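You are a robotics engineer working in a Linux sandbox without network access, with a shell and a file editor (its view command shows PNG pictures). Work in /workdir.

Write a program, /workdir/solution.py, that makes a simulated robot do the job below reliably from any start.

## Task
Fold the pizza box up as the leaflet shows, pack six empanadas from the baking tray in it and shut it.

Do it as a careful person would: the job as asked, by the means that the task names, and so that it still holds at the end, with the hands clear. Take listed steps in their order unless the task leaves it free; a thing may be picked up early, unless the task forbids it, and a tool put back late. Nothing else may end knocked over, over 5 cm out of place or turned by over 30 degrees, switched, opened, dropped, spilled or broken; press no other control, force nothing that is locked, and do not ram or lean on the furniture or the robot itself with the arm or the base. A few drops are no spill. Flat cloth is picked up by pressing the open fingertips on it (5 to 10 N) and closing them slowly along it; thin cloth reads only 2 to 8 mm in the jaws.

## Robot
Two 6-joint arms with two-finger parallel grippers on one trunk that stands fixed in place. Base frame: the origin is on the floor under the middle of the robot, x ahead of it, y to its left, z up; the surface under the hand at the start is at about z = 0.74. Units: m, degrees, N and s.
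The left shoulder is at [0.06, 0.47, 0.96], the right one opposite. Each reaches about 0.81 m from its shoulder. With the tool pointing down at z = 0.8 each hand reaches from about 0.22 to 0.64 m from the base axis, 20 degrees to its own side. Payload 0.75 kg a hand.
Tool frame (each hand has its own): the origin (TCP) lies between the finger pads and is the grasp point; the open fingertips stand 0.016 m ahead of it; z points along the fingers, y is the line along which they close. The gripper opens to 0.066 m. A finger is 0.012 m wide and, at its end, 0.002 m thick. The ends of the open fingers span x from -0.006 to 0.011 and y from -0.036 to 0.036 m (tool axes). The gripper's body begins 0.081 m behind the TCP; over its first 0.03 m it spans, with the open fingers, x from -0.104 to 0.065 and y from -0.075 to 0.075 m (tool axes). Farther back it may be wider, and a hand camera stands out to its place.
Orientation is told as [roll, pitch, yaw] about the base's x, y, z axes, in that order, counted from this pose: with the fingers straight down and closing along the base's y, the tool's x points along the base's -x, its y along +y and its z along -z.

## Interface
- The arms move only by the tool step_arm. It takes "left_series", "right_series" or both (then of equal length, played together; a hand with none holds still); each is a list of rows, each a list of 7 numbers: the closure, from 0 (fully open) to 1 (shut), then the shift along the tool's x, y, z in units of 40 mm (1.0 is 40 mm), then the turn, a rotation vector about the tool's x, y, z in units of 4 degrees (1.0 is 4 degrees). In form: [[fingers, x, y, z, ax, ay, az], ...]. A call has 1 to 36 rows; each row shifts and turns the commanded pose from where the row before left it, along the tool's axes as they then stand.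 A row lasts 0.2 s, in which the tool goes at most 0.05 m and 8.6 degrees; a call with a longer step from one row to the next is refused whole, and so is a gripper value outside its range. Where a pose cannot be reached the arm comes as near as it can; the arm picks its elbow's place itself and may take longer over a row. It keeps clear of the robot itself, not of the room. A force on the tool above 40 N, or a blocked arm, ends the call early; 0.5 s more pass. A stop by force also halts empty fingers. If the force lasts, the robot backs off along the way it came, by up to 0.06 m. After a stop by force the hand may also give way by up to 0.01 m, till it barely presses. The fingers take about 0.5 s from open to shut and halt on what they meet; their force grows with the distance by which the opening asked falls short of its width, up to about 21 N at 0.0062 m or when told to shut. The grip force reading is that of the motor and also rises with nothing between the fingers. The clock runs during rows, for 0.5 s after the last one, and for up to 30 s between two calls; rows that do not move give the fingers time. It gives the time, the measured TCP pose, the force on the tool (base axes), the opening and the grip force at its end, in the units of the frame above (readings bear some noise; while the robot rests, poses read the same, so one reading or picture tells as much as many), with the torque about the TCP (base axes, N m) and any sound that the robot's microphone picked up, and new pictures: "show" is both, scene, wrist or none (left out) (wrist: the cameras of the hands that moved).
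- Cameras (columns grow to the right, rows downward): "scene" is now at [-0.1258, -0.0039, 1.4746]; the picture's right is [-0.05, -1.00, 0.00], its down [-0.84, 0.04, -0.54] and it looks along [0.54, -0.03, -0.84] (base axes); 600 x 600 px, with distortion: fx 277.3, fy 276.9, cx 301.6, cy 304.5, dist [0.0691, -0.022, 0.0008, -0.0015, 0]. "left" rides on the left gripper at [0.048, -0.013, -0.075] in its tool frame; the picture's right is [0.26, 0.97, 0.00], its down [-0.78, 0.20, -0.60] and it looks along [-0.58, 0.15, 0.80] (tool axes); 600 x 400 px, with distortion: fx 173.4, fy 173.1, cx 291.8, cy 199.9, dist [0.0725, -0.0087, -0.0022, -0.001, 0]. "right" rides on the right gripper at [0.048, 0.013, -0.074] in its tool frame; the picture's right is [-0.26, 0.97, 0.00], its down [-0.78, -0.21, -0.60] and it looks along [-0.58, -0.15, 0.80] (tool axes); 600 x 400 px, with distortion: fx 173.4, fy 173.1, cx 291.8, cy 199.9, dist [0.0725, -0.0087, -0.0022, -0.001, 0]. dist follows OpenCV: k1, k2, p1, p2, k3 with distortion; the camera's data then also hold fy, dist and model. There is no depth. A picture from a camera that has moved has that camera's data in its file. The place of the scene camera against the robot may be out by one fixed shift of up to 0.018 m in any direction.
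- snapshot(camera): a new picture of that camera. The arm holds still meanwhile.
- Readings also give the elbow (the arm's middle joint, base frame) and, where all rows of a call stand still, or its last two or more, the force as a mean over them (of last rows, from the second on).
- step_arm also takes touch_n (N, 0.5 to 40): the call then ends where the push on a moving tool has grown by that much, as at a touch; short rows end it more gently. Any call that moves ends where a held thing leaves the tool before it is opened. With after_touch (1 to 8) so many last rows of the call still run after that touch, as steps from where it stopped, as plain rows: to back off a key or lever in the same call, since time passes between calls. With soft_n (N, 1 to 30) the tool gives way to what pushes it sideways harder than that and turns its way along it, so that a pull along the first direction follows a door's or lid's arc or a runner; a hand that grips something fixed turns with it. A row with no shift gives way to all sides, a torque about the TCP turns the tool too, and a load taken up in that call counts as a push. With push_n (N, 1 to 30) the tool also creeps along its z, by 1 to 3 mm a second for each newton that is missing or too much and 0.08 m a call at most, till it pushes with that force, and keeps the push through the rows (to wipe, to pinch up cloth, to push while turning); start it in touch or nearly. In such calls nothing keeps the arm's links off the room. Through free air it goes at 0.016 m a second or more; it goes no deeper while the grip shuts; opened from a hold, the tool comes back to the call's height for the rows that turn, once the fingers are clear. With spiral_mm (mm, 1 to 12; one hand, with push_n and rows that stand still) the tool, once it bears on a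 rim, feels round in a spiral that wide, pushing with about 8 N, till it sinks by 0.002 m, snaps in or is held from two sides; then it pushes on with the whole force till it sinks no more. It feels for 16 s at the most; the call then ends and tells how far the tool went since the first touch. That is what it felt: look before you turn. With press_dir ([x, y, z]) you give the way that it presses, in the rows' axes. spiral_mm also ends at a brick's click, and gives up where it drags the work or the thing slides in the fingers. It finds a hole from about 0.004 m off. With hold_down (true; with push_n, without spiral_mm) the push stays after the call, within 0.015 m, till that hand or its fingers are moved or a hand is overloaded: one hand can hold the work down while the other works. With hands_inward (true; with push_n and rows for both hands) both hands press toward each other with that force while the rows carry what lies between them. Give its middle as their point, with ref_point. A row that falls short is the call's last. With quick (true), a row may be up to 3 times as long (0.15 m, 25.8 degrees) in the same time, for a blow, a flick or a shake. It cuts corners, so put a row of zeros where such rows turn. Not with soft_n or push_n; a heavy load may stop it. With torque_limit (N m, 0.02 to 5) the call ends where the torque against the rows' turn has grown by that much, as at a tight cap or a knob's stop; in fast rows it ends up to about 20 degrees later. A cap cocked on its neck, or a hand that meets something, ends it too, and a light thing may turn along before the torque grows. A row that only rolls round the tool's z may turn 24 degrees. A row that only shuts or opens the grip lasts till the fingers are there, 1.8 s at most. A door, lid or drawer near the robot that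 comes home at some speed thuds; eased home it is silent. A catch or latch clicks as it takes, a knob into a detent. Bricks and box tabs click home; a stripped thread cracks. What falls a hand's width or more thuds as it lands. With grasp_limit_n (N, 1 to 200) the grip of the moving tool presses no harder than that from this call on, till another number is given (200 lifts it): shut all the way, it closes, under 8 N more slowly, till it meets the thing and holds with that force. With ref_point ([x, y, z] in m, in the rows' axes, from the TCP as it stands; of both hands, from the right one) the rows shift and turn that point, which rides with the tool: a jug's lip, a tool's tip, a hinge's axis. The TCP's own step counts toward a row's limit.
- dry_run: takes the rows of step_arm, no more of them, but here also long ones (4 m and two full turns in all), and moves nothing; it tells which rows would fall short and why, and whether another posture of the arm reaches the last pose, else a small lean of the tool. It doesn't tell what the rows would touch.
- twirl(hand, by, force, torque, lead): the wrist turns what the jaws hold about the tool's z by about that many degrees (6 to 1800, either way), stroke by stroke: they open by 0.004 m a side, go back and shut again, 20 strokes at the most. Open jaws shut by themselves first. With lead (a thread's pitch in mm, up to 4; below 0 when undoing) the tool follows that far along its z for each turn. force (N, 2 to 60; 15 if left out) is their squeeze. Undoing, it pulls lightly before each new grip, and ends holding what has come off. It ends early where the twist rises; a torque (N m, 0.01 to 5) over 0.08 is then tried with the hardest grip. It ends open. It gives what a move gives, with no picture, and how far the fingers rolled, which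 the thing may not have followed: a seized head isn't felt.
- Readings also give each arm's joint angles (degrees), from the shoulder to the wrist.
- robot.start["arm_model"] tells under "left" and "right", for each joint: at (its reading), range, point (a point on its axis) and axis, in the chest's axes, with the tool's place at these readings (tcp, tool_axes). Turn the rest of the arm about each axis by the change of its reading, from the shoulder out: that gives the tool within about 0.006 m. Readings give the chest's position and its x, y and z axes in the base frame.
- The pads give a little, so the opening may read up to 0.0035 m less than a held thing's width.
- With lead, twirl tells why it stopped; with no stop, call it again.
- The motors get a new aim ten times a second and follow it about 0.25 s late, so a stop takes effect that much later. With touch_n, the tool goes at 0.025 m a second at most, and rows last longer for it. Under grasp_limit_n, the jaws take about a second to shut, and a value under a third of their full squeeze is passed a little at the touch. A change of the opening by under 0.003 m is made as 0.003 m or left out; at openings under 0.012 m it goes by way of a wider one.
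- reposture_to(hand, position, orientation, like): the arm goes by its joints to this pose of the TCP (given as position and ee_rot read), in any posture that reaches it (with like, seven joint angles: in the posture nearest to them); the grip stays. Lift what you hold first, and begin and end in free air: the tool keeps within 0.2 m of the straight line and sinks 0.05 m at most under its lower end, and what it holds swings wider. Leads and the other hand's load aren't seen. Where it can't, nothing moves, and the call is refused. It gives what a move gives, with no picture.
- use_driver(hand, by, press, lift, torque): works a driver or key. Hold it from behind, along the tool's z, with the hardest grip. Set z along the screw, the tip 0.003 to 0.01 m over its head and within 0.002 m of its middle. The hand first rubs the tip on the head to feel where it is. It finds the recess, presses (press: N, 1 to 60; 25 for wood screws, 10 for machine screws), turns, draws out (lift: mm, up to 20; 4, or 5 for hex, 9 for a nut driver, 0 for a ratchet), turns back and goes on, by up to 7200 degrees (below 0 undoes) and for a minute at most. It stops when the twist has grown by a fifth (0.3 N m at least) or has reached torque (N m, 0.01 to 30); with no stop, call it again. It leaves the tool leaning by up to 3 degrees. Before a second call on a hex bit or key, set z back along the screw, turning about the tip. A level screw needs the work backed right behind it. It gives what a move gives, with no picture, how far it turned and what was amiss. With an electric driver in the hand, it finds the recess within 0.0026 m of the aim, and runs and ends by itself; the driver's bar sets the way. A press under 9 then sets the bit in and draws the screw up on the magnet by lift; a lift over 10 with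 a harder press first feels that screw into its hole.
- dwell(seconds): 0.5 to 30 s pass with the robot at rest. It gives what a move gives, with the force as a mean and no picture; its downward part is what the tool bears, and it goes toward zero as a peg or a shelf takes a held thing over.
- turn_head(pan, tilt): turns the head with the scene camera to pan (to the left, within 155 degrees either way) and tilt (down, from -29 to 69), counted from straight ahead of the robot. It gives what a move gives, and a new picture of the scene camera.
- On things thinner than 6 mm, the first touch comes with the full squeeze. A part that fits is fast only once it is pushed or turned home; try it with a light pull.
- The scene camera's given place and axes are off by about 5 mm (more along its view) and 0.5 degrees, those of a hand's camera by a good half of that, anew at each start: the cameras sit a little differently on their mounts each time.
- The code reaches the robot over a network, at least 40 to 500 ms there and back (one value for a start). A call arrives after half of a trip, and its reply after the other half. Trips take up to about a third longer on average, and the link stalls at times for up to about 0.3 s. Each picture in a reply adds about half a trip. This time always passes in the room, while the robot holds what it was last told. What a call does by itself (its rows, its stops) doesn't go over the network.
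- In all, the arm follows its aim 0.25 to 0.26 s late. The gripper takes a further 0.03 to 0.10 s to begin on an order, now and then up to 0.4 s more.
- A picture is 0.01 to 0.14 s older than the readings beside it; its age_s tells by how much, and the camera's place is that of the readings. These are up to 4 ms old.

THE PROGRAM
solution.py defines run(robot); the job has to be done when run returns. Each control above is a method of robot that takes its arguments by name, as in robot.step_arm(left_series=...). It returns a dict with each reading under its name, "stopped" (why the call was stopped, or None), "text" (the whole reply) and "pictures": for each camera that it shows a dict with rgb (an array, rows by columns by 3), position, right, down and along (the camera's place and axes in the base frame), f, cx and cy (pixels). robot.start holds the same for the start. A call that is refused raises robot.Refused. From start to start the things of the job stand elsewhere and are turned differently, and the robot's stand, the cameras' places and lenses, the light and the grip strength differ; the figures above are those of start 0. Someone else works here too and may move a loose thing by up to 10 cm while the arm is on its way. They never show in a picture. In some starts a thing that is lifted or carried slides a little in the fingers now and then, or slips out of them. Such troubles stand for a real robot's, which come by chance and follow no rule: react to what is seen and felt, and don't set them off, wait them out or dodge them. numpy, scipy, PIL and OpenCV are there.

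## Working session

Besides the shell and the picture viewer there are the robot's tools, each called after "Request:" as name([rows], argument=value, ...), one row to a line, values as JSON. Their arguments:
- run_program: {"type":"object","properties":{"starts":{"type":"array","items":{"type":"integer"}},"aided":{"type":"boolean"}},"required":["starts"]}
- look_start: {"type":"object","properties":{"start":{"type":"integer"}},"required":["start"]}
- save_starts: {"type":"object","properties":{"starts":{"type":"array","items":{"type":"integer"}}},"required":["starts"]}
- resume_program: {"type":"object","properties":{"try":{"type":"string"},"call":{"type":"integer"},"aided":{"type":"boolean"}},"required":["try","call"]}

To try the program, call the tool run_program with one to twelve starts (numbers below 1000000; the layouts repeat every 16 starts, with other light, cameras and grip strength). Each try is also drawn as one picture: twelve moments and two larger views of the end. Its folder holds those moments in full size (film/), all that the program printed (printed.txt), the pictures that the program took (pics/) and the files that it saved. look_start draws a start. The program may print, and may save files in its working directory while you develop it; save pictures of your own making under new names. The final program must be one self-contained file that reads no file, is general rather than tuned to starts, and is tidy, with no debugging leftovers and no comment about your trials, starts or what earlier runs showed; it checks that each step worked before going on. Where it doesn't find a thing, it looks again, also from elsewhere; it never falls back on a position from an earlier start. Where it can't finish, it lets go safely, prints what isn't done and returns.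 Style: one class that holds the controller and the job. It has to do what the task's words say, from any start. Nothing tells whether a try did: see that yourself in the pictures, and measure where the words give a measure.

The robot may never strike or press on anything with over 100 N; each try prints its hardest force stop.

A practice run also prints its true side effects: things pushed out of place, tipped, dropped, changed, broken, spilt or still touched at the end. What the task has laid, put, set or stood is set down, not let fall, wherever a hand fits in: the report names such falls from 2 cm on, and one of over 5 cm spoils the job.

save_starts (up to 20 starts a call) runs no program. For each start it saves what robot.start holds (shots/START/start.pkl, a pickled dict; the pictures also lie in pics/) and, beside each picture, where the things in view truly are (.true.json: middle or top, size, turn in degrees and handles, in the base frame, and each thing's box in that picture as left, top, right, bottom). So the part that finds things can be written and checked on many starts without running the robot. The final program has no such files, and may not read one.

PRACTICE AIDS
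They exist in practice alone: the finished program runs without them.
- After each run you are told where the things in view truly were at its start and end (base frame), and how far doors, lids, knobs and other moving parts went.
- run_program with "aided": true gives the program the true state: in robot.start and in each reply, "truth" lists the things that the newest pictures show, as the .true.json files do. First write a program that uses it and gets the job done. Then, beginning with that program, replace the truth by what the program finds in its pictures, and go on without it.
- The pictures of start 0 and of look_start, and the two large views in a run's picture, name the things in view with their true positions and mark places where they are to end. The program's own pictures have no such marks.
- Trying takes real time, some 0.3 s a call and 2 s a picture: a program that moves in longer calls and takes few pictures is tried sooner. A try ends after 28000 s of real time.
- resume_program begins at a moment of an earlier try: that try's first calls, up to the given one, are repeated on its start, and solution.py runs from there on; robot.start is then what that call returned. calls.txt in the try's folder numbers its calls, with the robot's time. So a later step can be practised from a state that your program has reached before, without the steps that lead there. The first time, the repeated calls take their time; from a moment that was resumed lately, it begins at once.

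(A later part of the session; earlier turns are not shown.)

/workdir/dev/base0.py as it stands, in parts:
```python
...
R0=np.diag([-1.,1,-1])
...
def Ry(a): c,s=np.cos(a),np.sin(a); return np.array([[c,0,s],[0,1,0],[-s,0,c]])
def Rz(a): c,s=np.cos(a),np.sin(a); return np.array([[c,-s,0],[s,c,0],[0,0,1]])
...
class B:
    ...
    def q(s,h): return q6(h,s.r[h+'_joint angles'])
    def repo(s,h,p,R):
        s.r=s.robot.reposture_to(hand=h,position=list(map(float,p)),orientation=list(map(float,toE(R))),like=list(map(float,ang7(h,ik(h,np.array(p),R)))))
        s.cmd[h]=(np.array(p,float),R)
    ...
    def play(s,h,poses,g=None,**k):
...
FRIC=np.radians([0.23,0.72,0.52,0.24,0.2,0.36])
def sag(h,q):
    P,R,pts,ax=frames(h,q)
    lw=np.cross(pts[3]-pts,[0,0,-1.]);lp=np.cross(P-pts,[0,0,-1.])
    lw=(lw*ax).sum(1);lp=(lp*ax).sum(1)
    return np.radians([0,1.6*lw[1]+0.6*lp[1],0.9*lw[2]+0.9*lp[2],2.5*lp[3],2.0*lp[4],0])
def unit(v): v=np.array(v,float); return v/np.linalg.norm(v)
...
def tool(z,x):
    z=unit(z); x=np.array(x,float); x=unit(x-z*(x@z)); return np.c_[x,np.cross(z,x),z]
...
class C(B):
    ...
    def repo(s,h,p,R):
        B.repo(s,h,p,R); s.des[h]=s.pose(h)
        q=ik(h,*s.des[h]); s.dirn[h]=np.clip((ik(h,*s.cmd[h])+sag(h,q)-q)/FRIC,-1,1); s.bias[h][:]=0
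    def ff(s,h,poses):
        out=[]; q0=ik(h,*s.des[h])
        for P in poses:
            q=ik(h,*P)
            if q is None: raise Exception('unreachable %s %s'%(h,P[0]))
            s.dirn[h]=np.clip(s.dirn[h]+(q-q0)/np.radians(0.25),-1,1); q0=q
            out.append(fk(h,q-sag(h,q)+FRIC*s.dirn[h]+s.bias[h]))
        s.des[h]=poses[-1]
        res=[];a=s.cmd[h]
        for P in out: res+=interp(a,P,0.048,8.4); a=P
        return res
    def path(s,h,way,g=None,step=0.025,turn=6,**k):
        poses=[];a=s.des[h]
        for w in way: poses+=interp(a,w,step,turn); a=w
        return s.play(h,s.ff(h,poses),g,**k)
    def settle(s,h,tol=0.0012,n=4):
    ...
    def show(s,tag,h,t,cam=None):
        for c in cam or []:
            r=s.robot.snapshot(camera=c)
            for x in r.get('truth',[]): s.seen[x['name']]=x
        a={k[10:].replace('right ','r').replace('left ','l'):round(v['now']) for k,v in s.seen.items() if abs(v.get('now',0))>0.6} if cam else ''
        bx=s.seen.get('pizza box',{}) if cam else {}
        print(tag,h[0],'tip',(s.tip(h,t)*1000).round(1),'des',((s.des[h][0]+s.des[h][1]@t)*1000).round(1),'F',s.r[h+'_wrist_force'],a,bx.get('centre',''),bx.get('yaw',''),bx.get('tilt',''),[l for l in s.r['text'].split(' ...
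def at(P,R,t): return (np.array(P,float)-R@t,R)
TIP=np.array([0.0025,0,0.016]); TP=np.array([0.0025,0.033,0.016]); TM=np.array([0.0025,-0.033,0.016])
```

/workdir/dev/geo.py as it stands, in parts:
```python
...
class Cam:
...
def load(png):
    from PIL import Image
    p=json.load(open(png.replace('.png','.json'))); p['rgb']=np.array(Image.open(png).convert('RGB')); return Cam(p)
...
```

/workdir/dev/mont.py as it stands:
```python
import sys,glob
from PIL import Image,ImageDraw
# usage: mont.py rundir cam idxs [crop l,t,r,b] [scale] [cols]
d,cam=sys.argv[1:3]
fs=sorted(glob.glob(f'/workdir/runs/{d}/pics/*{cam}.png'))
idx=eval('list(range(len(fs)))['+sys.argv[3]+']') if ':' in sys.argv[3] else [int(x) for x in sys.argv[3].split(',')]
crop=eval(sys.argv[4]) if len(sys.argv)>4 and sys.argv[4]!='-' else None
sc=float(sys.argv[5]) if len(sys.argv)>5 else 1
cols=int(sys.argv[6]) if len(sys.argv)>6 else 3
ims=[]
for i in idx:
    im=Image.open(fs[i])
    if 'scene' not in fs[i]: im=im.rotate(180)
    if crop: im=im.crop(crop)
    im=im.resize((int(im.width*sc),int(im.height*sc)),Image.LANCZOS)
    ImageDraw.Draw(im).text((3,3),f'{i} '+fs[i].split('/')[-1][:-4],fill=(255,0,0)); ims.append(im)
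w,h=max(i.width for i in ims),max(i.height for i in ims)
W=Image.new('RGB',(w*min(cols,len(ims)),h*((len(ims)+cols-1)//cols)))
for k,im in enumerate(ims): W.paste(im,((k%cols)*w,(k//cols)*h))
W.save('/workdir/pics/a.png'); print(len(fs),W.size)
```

```bash
cd /workdir/dev; python3 -c "
import pickle,numpy as np
np.set_printoptions(precision=2,suppress=True,linewidth=160)
D=pickle.load(open('../runs/008_start0/hyst.pkl','rb'))
d=[x for x in D if x['h']=='right']
for x in d[:48]: print(x['a'],np.degrees(x['q']-x['qc']),x['F'],x['T'])
for h in ('left','right'):
  d=[x for x in D if x['h']==h]
  for k in range(3):
    e=np.degrees([x['q']-x['qc'] for x in d[24*k:24*k+24]])
    up=e[[4,5,22,23]].mean(0);dn=e[11:18].mean(0)
    print(h,k,'f',abs(up-dn)/2,'mid',(up+dn)/2)
"
```

```text
0.5 [-0.17  1.02  0.38 -0.2  -0.1  -0.17] [1.8, 0.1, -2.5] [0.09, -0.1, 0.12]
1.0 [-0.37  0.52  0.78  0.1  -0.2  -0.47] [-6.1, -7.1, 0.3] [0.08, -0.13, 0.16]
1.5 [-0.47  0.52  0.68 -0.    0.1  -0.67] [-3.8, -6.9, 0.9] [0.06, -0.13, 0.15]
2.0 [-0.27  0.32  0.98 -0.2  -0.4  -0.37] [-5.3, -7.4, 1.5] [-0.01, -0.07, 0.14]
2.5 [-0.17  0.42  0.88 -0.3  -0.1  -0.07] [-4.3, -7.3, 0.6] [0.06, -0.11, 0.13]
3.0 [-0.27  0.22  0.98 -0.   -0.2  -0.37] [-4.5, -8.2, 1.2] [0.1, -0.06, 0.08]
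2.5 [0.23 1.02 0.18 0.2  0.6  0.13] [-1.3, -0.4, -0.4] [-0.1, 0.1, -0.13]
2.0 [ 0.23  1.52 -0.22  0.4   0.4   0.13] [4.8, 7.2, -3.0] [-0.05, 0.06, -0.18]
1.5 [ 0.23  1.52 -0.22  0.4   0.3   0.23] [5.0, 8.0, -3.6] [-0.08, 0.12, -0.13]
1.0 [ 0.23  1.62 -0.22  0.3   0.3   0.03] [6.1, 7.6, -3.9] [-0.13, 0.13, -0.08]
0.5 [ 0.43  1.62 -0.32  0.2   0.5   0.23] [4.7, 7.4, -2.7] [-0.04, 0.17, -0.11]
0.0 [ 0.43  1.42 -0.22 -0.1   0.5   0.73] [5.2, 8.8, -2.5] [-0.09, 0.1, -0.1]
-0.5 [ 0.23  1.32 -0.12  0.2   0.4   0.23] [5.4, 8.3, -2.2] [-0.04, 0.14, -0.16]
-1.0 [ 0.03  1.42 -0.32  0.2   0.4  -0.27] [6.0, 5.9, -2.6] [-0.08, 0.15, 0.04]
-1.5 [ 0.23  1.62 -0.32  0.4   0.2   0.13] [5.4, 6.7, -2.4] [-0.08, 0.12, -0.15]
-2.0 [ 0.23  1.62 -0.52  0.4   0.5  -0.07] [5.5, 7.2, -2.4] [-0.05, 0.14, -0.17]
-2.5 [ 0.33  1.62 -0.42  0.3   0.6  -0.07] [5.5, 7.3, -1.6] [-0.08, 0.11, -0.15]
-3.0 [ 0.33  1.62 -0.32  0.3   0.3   0.43] [5.1, 7.6, -2.7] [-0.09, 0.12, -0.16]
-2.5 [-0.17  1.02  0.18  0.1  -0.   -0.07] [1.7, 1.2, -3.1] [0.08, -0.14, -0.01]
-2.0 [-0.37  0.52  0.58 -0.1   0.1  -0.27] [-4.8, -6.5, 0.3] [0.09, -0.03, 0.1]
-1.5 [-0.47  0.42  0.78  0.2   0.1  -0.67] [-4.9, -6.3, -0.3] [0.04, -0.15, 0.02]
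-1.0 [-0.17  0.62  0.48 -0.3  -0.   -0.27] [-4.4, -6.3, 0.6] [0.02, -0.09, 0.13]
-0.5 [-0.37  0.42  0.58 -0.1   0.3  -0.47] [-4.9, -7.2, 0.3] [0.07, -0.09, 0.08]
0.0 [-0.27  0.32  0.88 -0.1  -0.2  -0.37] [-4.9, -7.5, 0.7] [0.01, -0.05, 0.14]
0.5 [-0.3   0.41  1.29 -0.26 -0.24 -0.28] [-7.4, -8.4, 0.7] [-0.04, -0.04, 0.14]
1.0 [-0.3   0.51  0.99 -0.06 -0.04 -0.28] [-7.7, -7.7, 1.3] [0.03, -0.09, 0.16]
1.5 [-0.1   0.71  0.79 -0.26  0.26  0.02] [-7.3, -8.9, 1.4] [0.0, -0.1, 0.18]
2.0 [-0.3   0.41  1.19 -0.16 -0.24 -0.28] [-7.0, -6.6, 2.6] [-0.15, 0.01, 0.09]
2.5 [-0.1   0.61  0.89 -0.16  0.16 -0.28] [-7.2, -8.2, 2.8] [-0.08, -0.02, 0.13]
3.0 [-0.3   0.51  1.19 -0.16 -0.34  0.12] [-7.5, -8.3, 2.5] [0.01, -0.11, 0.17]
2.5 [0.3  1.01 0.59 0.24 0.06 0.02] [0.4, -0.1, 1.1] [-0.09, 0.14, -0.01]
2.0 [0.2  1.51 0.09 0.54 0.46 0.12] [0.4, 2.9, -2.1] [0.05, 0.09, -0.18]
1.5 [ 0.4   2.01 -0.41  0.34  0.76  0.22] [5.5, 7.7, -2.6] [0.01, 0.14, -0.18]
1.0 [ 0.2   2.11 -0.11  0.44  0.26  0.32] [8.4, 10.5, -4.1] [-0.02, 0.12, -0.18]
0.5 [ 0.3   2.21 -0.31  0.44  0.46  0.22] [8.1, 8.3, -4.7] [-0.02, 0.12, -0.17]
0.0 [ 0.2   2.01 -0.11  0.44  0.46  0.02] [9.1, 8.7, -4.3] [-0.02, 0.08, -0.24]
-0.5 [ 0.1   1.91  0.19  0.44  0.06 -0.18] [9.5, 8.8, -3.7] [-0.06, 0.13, -0.16]
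-1.0 [ 0.1   1.91  0.19  0.54 -0.04 -0.18] [9.4, 8.7, -3.5] [-0.04, 0.14, -0.17]
-1.5 [ 0.1   2.01 -0.21  0.74  0.36 -0.48] [8.2, 8.2, -4.2] [0.01, 0.13, -0.19]
-2.0 [ 0.2   1.91  0.09  0.04  0.26 -0.18] [9.9, 7.8, -4.0] [-0.11, 0.09, 0.04]
-2.5 [0.2  2.01 0.09 0.14 0.26 0.32] [9.4, 8.9, -3.3] [-0.06, 0.13, -0.18]
-3.0 [ 0.3   2.01 -0.21  0.44  0.56  0.22] [8.4, 9.1, -3.7] [-0.03, 0.06, -0.2]
-2.5 [-0.2   1.51  0.49 -0.16 -0.14  0.02] [7.0, 5.9, -2.9] [-0.14, 0.1, 0.03]
-2.0 [-0.3   1.01  0.99 -0.06 -0.34 -0.28] [-2.5, -4.0, 0.0] [0.06, -0.06, 0.16]
-1.5 [-0.2   0.51  1.19 -0.26 -0.04  0.22] [-6.9, -7.4, 1.4] [-0.01, -0.1, 0.12]
-1.0 [-0.3   0.41  1.19  0.14 -0.24 -0.28] [-7.7, -8.3, 1.8] [0.02, -0.12, 0.11]
-0.5 [-0.2   0.61  0.69  0.04  0.26 -0.28] [-7.9, -8.3, 1.5] [-0.03, -0.09, 0.19]
0.0 [-0.3   0.61  0.89  0.24 -0.14 -0.28] [-7.1, -7.2, 1.9] [0.11, -0.08, 0.14]
left 0 f [0.36 0.59 0.52 0.1  0.25 0.32] mid [ 0.02  0.94  0.23 -0.05  0.25  0.16]
left 1 f [0.26 0.75 0.49 0.18 0.22 0.25] mid [ 0.07  1.29  0.3  -0.39  0.25  0.28]
left 2 f [0.23 0.48 0.42 0.2  0.13 0.09] mid [-0.05  0.7   0.22 -0.05  0.19  0.11]
right 0 f [0.26 0.59 0.58 0.18 0.23 0.24] mid [-0.    0.94  0.25  0.06  0.18 -0.08]
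right 1 f [0.2  0.69 0.46 0.2  0.14 0.06] mid [-0.03  1.27  0.46  0.19  0.13 -0.12]
right 2 f [0.23 0.48 0.48 0.11 0.18 0.17] mid [-0.07  0.78  0.29  0.21  0.07 -0.25]
```

```bash
cd /workdir/dev; python3 - <<'E'
s=open('base0.py').read()
s=s.replace("return np.radians([0,1.6*lw[1]+0.6*lp[1],0.9*lw[2]+0.9*lp[2],2.5*lp[3],2.0*lp[4],0])",
"""return np.radians([0,2.1*lw[1]+0.5*lp[1],0.5*lw[2]+0.6*lp[2],2.0*lp[3],0.1+1.5*lp[4],0])
def fric(h,q): return np.radians([0.24,0.2,0.48,0.16,0.18,0.2])+np.array([0,0.4,0,0,0,0])*np.abs(sag(h,q))""")
s=s.replace("FRIC*s.dirn[h]","fric(h,q)*s.dirn[h]").replace("-q)/FRIC,","-q)/fric(h,q),")
open('base0.py','w').write(s)
E
cat base0.py > ../solution.py; cat >> ../solution.py <<'E'
def run(robot):
    b=C(robot)
    RL=tool([0.3,-0.45,-0.85],[-0.5,0.8,0]); 
    b.repo('right',[0.33,-0.25,0.93],Rz(np.pi/2)@R0)
    b.repo('left',[0.38,0.05,0.9],RL)
    b.path('left',[at([0.42,-0.01,0.755],RL,TIP)],g=1); print(b.settle('left')); b.show('hover','left',TIP)
    b.play('left',[b.cmd['left']]*12,push_n=12,hold_down=True,press_dir=list(RL.T@[0,0,-1])); b.show('hold','left',TIP)
    h='right'; y=-0.18
    R=Ry(np.radians(-12))@Rz(np.pi/2)@R0
    b.path(h,[at([0.262,y,0.80],R,TP),at([0.262,y,0.752],R,TP)],g=0); print(b.settle(h)); b.show('hover',h,TP,['right'])
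    dn=list(R.T@[0,0,-1])
    b.play(h,[b.cmd[h]]*8,push_n=2,press_dir=dn); b.show('touch',h,TP)
    def rel(d,n,**k):
        p,Rc=b.cmd[h]; b.play(h,[(p+np.array(d)*(i+1)/n,Rc) for i in range(n)],**k)
    for k in range(5):
        rel([0.006,0,0],4,push_n=2,press_dir=dn); b.show('in',h,TP,['right'])
    for k in range(6):
        rel([0.001,0,0.005],3); b.show('up',h,TP,['right'])
    for k in range(8):
        rel([0.006,0,0.002],3); b.show('in',h,TP,['right'])
    rel([-0.05,0,0.0],3); b.show('off',h,TP,['right','scene'])
    b.robot.dwell(seconds=10); b.show('off',h,TP,['right'])
E
```

```text
(no output)
```

Request:
run_program(starts=[0], aided=true)

```text
start 0: the program ran to its end; ended at 75 s after 54 calls; force stops 0; side effects: pizza box is still touched; picture: runs/009_start0/film.png
truly, at the start (base frame, m): pizza box middle [0.43, -0.1, 0.741], turned -180.0 degrees; empanada middle [0.49, 0.329, 0.757], turned -161.0 degrees; pizza box inside top [0.43, -0.102, 0.743], turned -180.0 degrees; empanada middle [0.427, 0.233, 0.757], turned 10.0 degrees; empanada middle [0.407, 0.307, 0.757], turned 21.0 degrees; empanada middle [0.51, 0.255, 0.757], turned 18.0 degrees; empanada middle [0.593, 0.277, 0.757], turned -168.0 degrees; empanada middle [0.574, 0.351, 0.757], turned 8.0 degrees; pizza box right side middle [0.299, -0.1, 0.741], turned to 0.0 degrees (shut 90.0, open 0.0); baking tray middle [0.5, 0.292, 0.746], turned -75.0 degrees; pizza box right front ear middle [0.299, 0.037, 0.741], turned to -0.0 degrees (shut 90.0, open 0.0); pizza box front wall middle [0.43, 0.036, 0.741], turned to -0.0 degrees (shut 90.0, open 0.0); pizza box wall top middle [0.43, 0.064, 0.741], turned to 0.0 degrees (shut 90.0, open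 0.0); pizza box inner wall middle [0.43, 0.091, 0.741], turned to 0.0 degrees (shut 90.0, open 0.0); pizza box right back ear middle [0.299, -0.236, 0.741], turned to 0.0 degrees (shut 90.0, open 0.0); pizza box back wall middle [0.43, -0.237, 0.741], turned to -0.0 degrees (shut 90.0, open 0.0)
truly, at the end (base frame, m): pizza box middle [0.437, -0.107, 0.741], turned -179.0 degrees; empanada middle [0.49, 0.329, 0.757], turned -161.0 degrees; empanada middle [0.427, 0.233, 0.757], turned 10.0 degrees; empanada middle [0.407, 0.307, 0.757], turned 21.0 degrees; empanada middle [0.51, 0.255, 0.757], turned 18.0 degrees; empanada middle [0.593, 0.277, 0.757], turned -168.0 degrees; empanada middle [0.574, 0.351, 0.757], turned 8.0 degrees; pizza box front wall middle [0.435, 0.029, 0.742], turned to 0.0 degrees (shut 90.0, open 0.0); pizza box wall top middle [0.435, 0.057, 0.742], turned to -0.0 degrees (shut 90.0, open 0.0); pizza box right side middle [0.306, -0.109, 0.742], turned to 0.7 degrees (shut 90.0, open 0.0); pizza box right back ear middle [0.308, -0.244, 0.742], turned to 0.0 degrees (shut 90.0, open 0.0); pizza box inner wall middle [0.435, 0.084, 0.742], turned to -0.0 degrees (shut 90.0, open 0.0); pizza box right front ear middle [0.304, 0.029, 0.742], turned to 0.0 degrees (shut 90.0, open 0.0); pizza box back wall middle [0.439, -0.243, 0.741], turned to 0.0 degrees (shut 90.0, open 0.0); pizza box left front ear middle [0.566, 0.032, 0.742], turned to 0.0 degrees (shut 90.0, open 0.0); pizza box left side middle [0.568, -0.106, 0.742], turned to 0.0 degrees (shut 90.0, open 0.0)
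truly, parts that move: pizza box right side turns from 90 (shut) to 0 (open) degrees: 0 at the start, 0 to 0.7 on the way, 0.7 at the end; pizza box right front ear turns from 90 (shut) to 0 (open) degrees: -0 at the start, -0 to -0 on the way, 0 at the end; pizza box front wall turns from 90 (shut) to 0 (open) degrees: -0 at the start, -0 to -0 on the way, 0 at the end; pizza box wall top turns from 90 (shut) to 0 (open) degrees: 0 at the start, 0 to 0 on the way, -0 at the end; pizza box inner wall turns from 90 (shut) to 0 (open) degrees: 0 at the start, 0 to 0 on the way, -0 at the end; pizza box right back ear turns from 90 (shut) to 0 (open) degrees: 0 at the start, 0 to 0 on the way, 0 at the end; pizza box back wall turns from 90 (shut) to 0 (open) degrees: -0 at the start, -0 to -0 on the way, 0 at the end; pizza box right lid wing turns from 90 (shut) to 0 (open) degrees: 0 at the start, 0 to 0 on the way, 0 at the end
[-6.5, -5.7, 9.4] {} [0.433, -0.105, 0.741] 180.0 0 []
in r tip [ 266.7 -182.2  742. ] des [ 262. -180.  752.] F [-6.2, -5.3, 3.0] {} [0.433, -0.105, 0.741] 180.0 0 []
in r tip [ 268.8 -181.3  742.1] des [ 262. -180.  752.] F [-9.4, -6.6, 8.1] {} [0.433, -0.105, 0.741] 180.0 0 []
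in r tip [ 278.  -181.4  742.1] des [ 262. -180.  752.] F [-5.8, -4.9, 2.9] {} [0.433, -0.106, 0.741] 180.0 0 []
in r tip [ 279.7 -181.2  742. ] des [ 262. -180.  752.] F [-11.5, -8.0, 9.5] {} [0.434, -0.106, 0.741] 180.0 0 []
up r tip [ 283.3 -183.5  742.6] des [ 262. -180.  752.] F [-5.4, -2.8, -0.3] {'rside': 1} [0.436, -0.106, 0.741] -179.0 0 []
up r tip [ 283.7 -185.2  743.6] des [ 262. -180.  752.] F [-4.3, -1.0, -5.0] {'rside': 1} [0.436, -0.106, 0.741] -179.0 0 []
up r tip [ 288.1 -186.8  748.7] des [ 262. -180.  752.] F [-1.5, 0.0, -6.4] {'rside': 1} [0.437, -0.106, 0.741] -179.0 0 []
up r tip [ 288.5 -186.4  754.1] des [ 262. -180.  752.] F [-1.4, -0.5, -6.0] {'rside': 1} [0.437, -0.107, 0.741] -179.0 0 []
up r tip [ 289.  -185.9  759. ] des [ 262. -180.  752.] F [-1.9, -1.4, -5.8] {'rside': 1} [0.437, -0.107, 0.741] -179.0 0 []
up r tip [ 290.5 -185.3  764. ] des [ 262. -180.  752.] F [-2.2, -1.1, -6.1] {'rside': 1} [0.437, -0.107, 0.741] -179.0 0 []
in r tip [ 296.9 -185.   767. ] des [ 262. -180.  752.] F [-2.2, -1.9, -4.8] {'rside': 1} [0.437, -0.107, 0.741] -179.0 0 []
in r tip [ 303.2 -184.3  770.6] des [ 262. -180.  752.] F [-3.6, -3.7, -2.6] {'rside': 1} [0.437, -0.107, 0.741] -179.0 0 []
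in r tip [ 310.  -182.9  774.3] des [ 262. -180.  752.] F [-5.0, -4.9, -0.8] {'rside': 1} [0.437, -0.107, 0.741] -179.0 0 []
in r tip [ 315.9 -182.6  777.3] des [ 262. -180.  752.] F [-6.4, -5.0, 0.3] {'rside': 1} [0.437, -0.107, 0.741] -179.0 0 []
in r tip [ 322.2 -181.8  779.8] des [ 262. -180.  752.] F [-6.4, -6.1, 2.0] {'rside': 1} [0.437, -0.107, 0.741] -179.0 0 []
in r tip [ 328.4 -182.1  782.4] des [ 262. -180.  752.] F [-7.0, -6.5, 1.9] {'rside': 1} [0.437, -0.107, 0.741] -179.0 0 []
in r tip [ 334.5 -181.7  784.2] des [ 262. -180.  752.] F [-7.2, -6.3, 1.7] {'rside': 1} [0.437, -0.107, 0.741] -179.0 0 []
in r tip [ 341.1 -181.4  785.7] des [ 262. -180.  752.] F [-7.0, -6.8, 1.8] {'rside': 1} [0.437, -0.107, 0.741] -179.0 0 []
off r tip [ 295.9 -182.6  781.7] des [ 262. -180.  752.] F [6.5, 7.2, -4.0] {'rside': 1} [0.437, -0.107, 0.741] -179.0 0 []
off r tip [ 295.9 -182.6  781.7] des [ 262. -180.  752.] F [6.5, 7.2, -4.0] {'rside': 1} [0.437, -0.107, 0.741] -179.0 0 []
```

```bash
cd /workdir; head -7 runs/009_start0/printed.txt; python3 dev/mont.py 009_start0 right 4,5,6,7,8,9,10,11 "(180,120,420,360)" 1.6 4
```

```text
3
hover l tip [419.6  -9.  753. ] des [420. -10. 755.] F [1.7, -1.4, 3.3]     []
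hold l tip [422.7 -12.1 741.2] des [420. -10. 755.] F [-8.4, 7.2, 14.4]     []
0
hover r tip [ 263.  -180.5  751.9] des [ 262. -180.  752.] F [2.8, 1.6, 3.1] {} [0.433, -0.105, 0.741] 180.0 0 []
touch r tip [ 262.6 -180.7  744.8] des [ 262. -180.  752.] F [0.6, 1.3, 4.3]     []
in r tip [ 261.9 -181.5  742.1] des [ 262. -180.  752.] F [-6.5, -5.7, 9.4] {} [0.433, -0.105, 0.741] 180.0 0 []
23 (1536, 768)
```

View /workdir/pics/a.png

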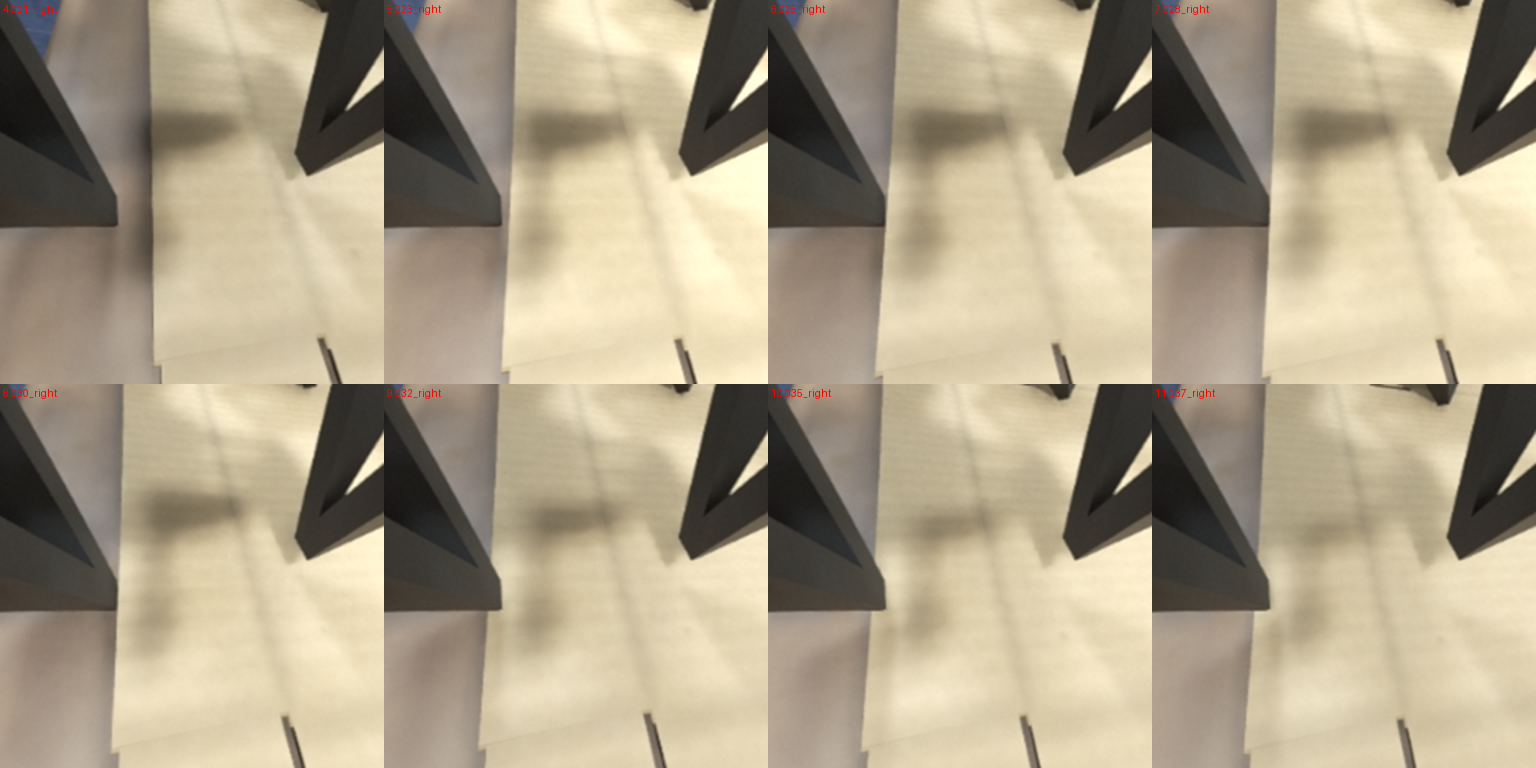

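```bash
cd /workdir/dev; cat > pnp.py <<'E'
import numpy as np,cv2,pickle
from scipy.spatial.transform import Rotation as Rot
from scipy.ndimage import map_coordinates
from geo import *
from kin import *
# half outline (x>0), from the front to the back, mm
HALF=np.array([(0,212),(42,212),(42,215),(78,215),(78,212),(103,212),(103,167),(106,167),(109,166),(142,166),(154,154),(154,108),(156,108),(156,-109),(154,-109),(154,-151),(142,-163),(109,-163),(101,-168),(122,-178),(136,-194),(143,-212),(143,-357),(101,-371),(97,-374),(86,-414),(0,-414)],float)/1000
def segs(H):
    P=np.vstack([H,(H*[-1,1])[::-1][1:-1]]); return P,np.roll(P,-1,0)
def samples(H,ds=0.004):
    A,B=segs(H); out=[]
    for i,(a,b) in enumerate(zip(A,B)):
        L=np.linalg.norm(b-a)
        if L<0.008: continue
        n=max(1,int((L-0.004)/ds))
        for t in (np.arange(n)+.5)/n:
            t=(0.002+t*(L-0.004))/L; d=(b-a)/L
            out.append((*(a+t*(b-a)),-d[1],d[0],i,t))
    return np.array(out)
def project(c,q):
    z=np.maximum(q[:,2],1e-3);x=q[:,0]/z;y=q[:,1]/z;r2=np.minimum(x*x+y*y,6)
    k1,k2,p1,p2,k3=c.d; g=1+k1*r2+k2*r2*r2
    uv=np.c_[c.K[0,0]*(x*g+2*p1*x*y+p2*(r2+2*x*x))+c.K[0,2],c.K[1,1]*(y*g+p1*(r2+2*y*y)+2*p2*x*y)+c.K[1,2]]
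    uv[(q[:,2]<0.01)|(r2>=5)]=-999
    return uv
def fit(c,T,S,ranges=(28,20,14,8,5,3,3),top=0.0015,prior=(0.015,0.07)):
    """T=(R,t): box->world. returns corrected camera (R rows, pos)"""
    gray=np.log(cv2.GaussianBlur(c.rgb.astype('f').mean(2),(0,0),0.7)+8)
    P=np.c_[S[:,:2],np.full(len(S),top)]@T[0].T+T[1]; N=np.c_[S[:,2:4],np.zeros(len(S))]@T[0].T
    D=np.cross(N,[0,0,1.])
    x=np.zeros(6); H,W=gray.shape
    def pr(x,P): return project(c,(P-c.pos-x[:3])@(c.R@Rot.from_rotvec(x[3:]).as_matrix().T).T)
    for rg in ranges:
        uv=pr(x,P); t=pr(x,P+D*1e-3)-uv; t/=np.linalg.norm(t,axis=1)[:,None]+1e-9
        n=np.c_[-t[:,1],t[:,0]]; n*=np.sign(((pr(x,P+N*1e-3)-uv)*n).sum(1))[:,None]
        k=np.arange(-rg-2,rg+2.1,0.5); G=uv[:,None]+n[:,None]*k[None,:,None]
        v=sum(map_coordinates(gray,[G[...,1]+o*t[:,1:2],G[...,0]+o*t[:,0:1]],order=1,cval=np.nan) for o in (-1,0,1))/3
        g=v[:,:-4]-v[:,4:]; lo=np.log(75)
        g=np.where((np.nan_to_num(np.minimum(v[:,4:],np.roll(v,-3,1)[:,4:]))>lo)&(np.nan_to_num(v[:,:-4])>np.log(140)),np.nan_to_num(g),0)
        kk=k[2:-2]; j=np.argmax(np.minimum(g,0.35)*np.exp(-0.5*(kk/rg)**2)+0.2*g,1); j=np.clip(j,1,len(kk)-2); i=np.arange(len(S))
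        a,b,d=g[i,j-1],g[i,j],g[i,j+1]; off=kk[j]+0.5*np.clip(0.5*(a-d)/np.minimum(a-2*b+d,-1e-6),-1,1)
        ok=(b>0.08)&(a>0)&(d>0); tgt=uv+n*off[:,None]
        for it in range(4):
            u=pr(x,P); r=((tgt-u)*n).sum(1)
            J=np.array([((pr(x+e*1e-5,P)-u)*n).sum(1)/1e-5 for e in np.eye(6)]).T
            sg=max(0.4,rg/5); w=ok/(1+(r/sg)**2)/sg**2
            Pi=np.diag([prior[0]**-2]*3+[prior[1]**-2]*3)*4
            A=J.T@(J*w[:,None])+Pi; x=x+np.linalg.solve(A,J.T@(w*r)-Pi@x)
    good=ok&(abs(r)<1.2)
    return dict(x=x,n=good.sum(),nok=ok.sum(),rms=np.sqrt(np.mean(r[good]**2)),cov=np.linalg.inv(A),uv=u,tgt=tgt,ok=ok,good=good,r=r,nrm=n,P=P,
                R=c.R@Rot.from_rotvec(x[3:]).as_matrix().T,pos=c.pos+x[:3])
if __name__=='__main__':
    from PIL import Image
    np.set_printoptions(precision=1,suppress=True,linewidth=160)
    S=samples(HALF); res={}
    for st in (0,12,3):
        D=pickle.load(open(f'../runs/005_start{st}/cal.pkl','rb')); T=(np.eye(3),np.array(D['box']['centre'])+[0,0,0.0005])
        ims=[]
        for d in D['data']:
            if d['pic'] is None: continue
            c=Cam(d['pic']); f=fit(c,T,S); f['d']=d; res.setdefault(st,[]).append(f)
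            if st==0: print(d['h'][0],np.degrees(d['q']),f['x'][:3]*1000,np.degrees(f['x'][3:]),f['n'],f['nok'],round(f['rms'],2),np.sqrt(np.diag(f['cov']))[:3]*1000)
            im=c.rgb.copy()
            for u,g in zip(f['uv'],f['good']): cv2.circle(im,tuple(int(round(a)) for a in u),1,(0,200,0) if g else (255,0,0),-1)
            ims.append(im)
        if st==0: Image.fromarray(np.vstack([np.hstack(ims[i:i+3]) for i in (0,6,18)])).save('../pics/a.png')
    pickle.dump(res,open('pnp.pkl','wb'))
E
python3 pnp.py
```

```text
r [ 33.1  30.3   8.3 -32.9  77.1  39.1] [ 2.4 -6.2 -5.2] [-0.2 -2.1  6.6] 90 93 0.27 [3.8 3.9 1.2]
r [ 21.   30.5  14.8  46.7  51.6 -12.9] [-4.6  7.3 -7.1] [-3.5 -3.6  3.5] 102 110 0.18 [2.2 1.9 1.1]
r [-9.3 11.  40.7 31.7 55.4 29. ] [-0.7 -6.7 -5.8] [-1.9 -1.2  4.3] 75 76 0.1 [1.4 2.4 0.7]
r [ 26.8  25.1  19.2  35.7  51.  -21.6] [-1.8  0.3 -5.3] [-2.3 -3.7  4.1] 148 152 0.15 [0.3 0.3 0.3]
r [10.1 29.4 -0.4  0.  73.1 27.9] [ 3.2  2.6 -5.4] [-3.  -1.5  4.2] 72 83 0.16 [2.8 1.6 0.8]
r [ 48.8  59.7 -38.  -40.4  82.1  -1. ] [-0.2 18.8 -2.1] [-2.4 -2.4  4.3] 95 102 0.27 [2.  2.9 2. ]
r [ 23.4  20.5  17.2 -22.3  45.4  34.1] [-0.6 -9.1 -3.1] [-0.5 -3.9  6.3] 74 75 0.29 [3.2 3.5 1.1]
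r [ 37.1  11.2  40.4 -17.8  43.4  59.7] [2.3 4.7 4.5] [-0.4 -0.9  6. ] 135 159 0.3 [0.2 0.4 0.4]
r [ 39.9  32.1  -1.    0.5  38.2 -39.7] [0.5 9.7 1.1] [-1.5 -3.5  4.8] 121 121 0.26 [2.6 1.2 1.3]
r [ 22.7  56.1 -43.9  20.6  94.6 -25.4] [ 0.1 11.8 -7.1] [-2.2 -3.   3. ] 97 111 0.29 [0.5 0.5 0.5]
r [25.7 22.3 13.4 21.  71.3 94.1] [ 5.8 -4.6  4.1] [ 0.3 -2.3  2.9] 130 142 0.37 [2.2 1.4 2.1]
r [20.9  5.3 27.8 -4.9 69.5 92.5] [  8.  -18.5   4.1] [ 1.5 -0.1  4.2] 84 84 0.32 [2.5 2.6 1.3]
r [ 29.4  60.5 -60.4   9.5  95.5  55.9] [-7.4 11.3 -1.3] [-2.4 -5.   2.7] 62 68 0.19 [2.3 0.9 5.8]
r [ 40.8  37.7 -13.2   9.6  72.7  86.2] [-2.5  3.4 -5.9] [-1.4 -3.5  4. ] 157 174 0.38 [0.7 0.5 0.2]
r [ 38.1  14.5  14.2 -20.6  57.1 -34.9] [-2.5 13.4  0. ] [-2.1 -2.9  5. ] 206 234 0.33 [0.7 0.3 0.3]
r [ 26.3  22.5  14.9  28.4  26.3 -75.3] [-0.6  4.7  0.6] [-3.2 -3.7  4.6] 131 132 0.22 [2.8 1.3 2.2]
l [ -39.6   53.6  -44.3   -7.6   90.2 -128.6] [-2.8 -6.6 -4.1] [ 0.7 -3.3 -0.1] 93 99 0.33 [1.  0.7 0.6]
l [-56.6  23.8   7.   14.8  39.3 -59.2] [ -4.7 -11.4  -2.5] [-1.3 -3.  -2.4] 123 126 0.27 [0.8 0.8 2.1]
l [-41.   51.  -32.2  -9.6  61.4  28. ] [  0.5 -12.8  -4.4] [-0.  -3.3 -0.8] 208 212 0.27 [0.4 0.3 0.6]
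l [-38.4  40.1 -15.7 -23.1  57.7  34.6] [  1.  -10.7  -5.1] [ 0.8 -2.8 -0.4] 232 234 0.23 [0.7 0.1 0.2]
l [-52.4  37.1  -4.5  38.1  36.5 -20. ] [ -4.6 -14.3  -1.7] [-0.5 -2.9 -2.8] 106 119 0.32 [2.  2.4 5.2]
l [-42.6  50.2 -40.3 -22.5  68.3  39.5] [  2.  -13.9  -3.9] [ 0.4 -2.8  0.7] 222 227 0.25 [0.8 0.3 0.2]
l [-44.4  43.8 -20.2 -10.8  34.  -92.5] [-4.1 -8.5 -2.2] [-0.4 -3.4 -0.7] 86 87 0.25 [2.5 3.4 1.3]
l [-35.2  45.3 -19.3 -18.9  55.8 -92.8] [-4.8 -6.9 -6.1] [ 1.  -2.6 -1. ] 81 91 0.33 [0.9 0.8 0.2]
l [-40.9  42.1 -27.6 -13.2  63.2  -0.4] [  0.7 -10.7  -7.6] [ 0.7 -3.3 -0.3] 106 106 0.22 [1.1 0.5 0.9]
l [-62.5  50.8 -37.   24.5  84.3   2.3] [ -2.9 -13.3  -1.9] [-1.2 -3.  -2. ] 215 226 0.28 [0.8 0.3 0.7]
l [-56.8  28.9   7.1  17.9  48.6  22.1] [ -1.8 -16.2  -2.2] [-1.5 -2.6 -2.5] 323 328 0.33 [0.4 0.1 0.3]
l [ -42.9   43.8  -20.4   -5.2   62.3 -127.1] [-8.4 -9.6 -2. ] [-0.1 -3.5 -1.4] 72 80 0.31 [0.8 0.6 0.1]
l [ -53.2   61.   -53.2  -33.    66.3 -105.8] [-17.6  -9.   -7.7] [ 0.1 -4.4  0.7] 93 119 0.36 [0.3 0.3 0.1]
l [ -58.5   34.2   -6.4   30.    47.3 -128.5] [ -6.9 -10.5  -0. ] [-1.4 -2.3 -2.8] 103 108 0.23 [1.2 0.6 1. ]
l [-57.8  53.1 -42.9  16.1  57.  -29.7] [  0.5 -10.5  -1.1] [-1.1 -3.2 -1.5] 102 103 0.26 [1.4 1.7 1.2]
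l [ -43.8   33.4   -5.8   -5.9   49.2 -135.9] [-8.8 -9.4 -2.4] [-0.4 -3.3 -1.4] 98 102 0.3 [1.  0.5 0.2]
```

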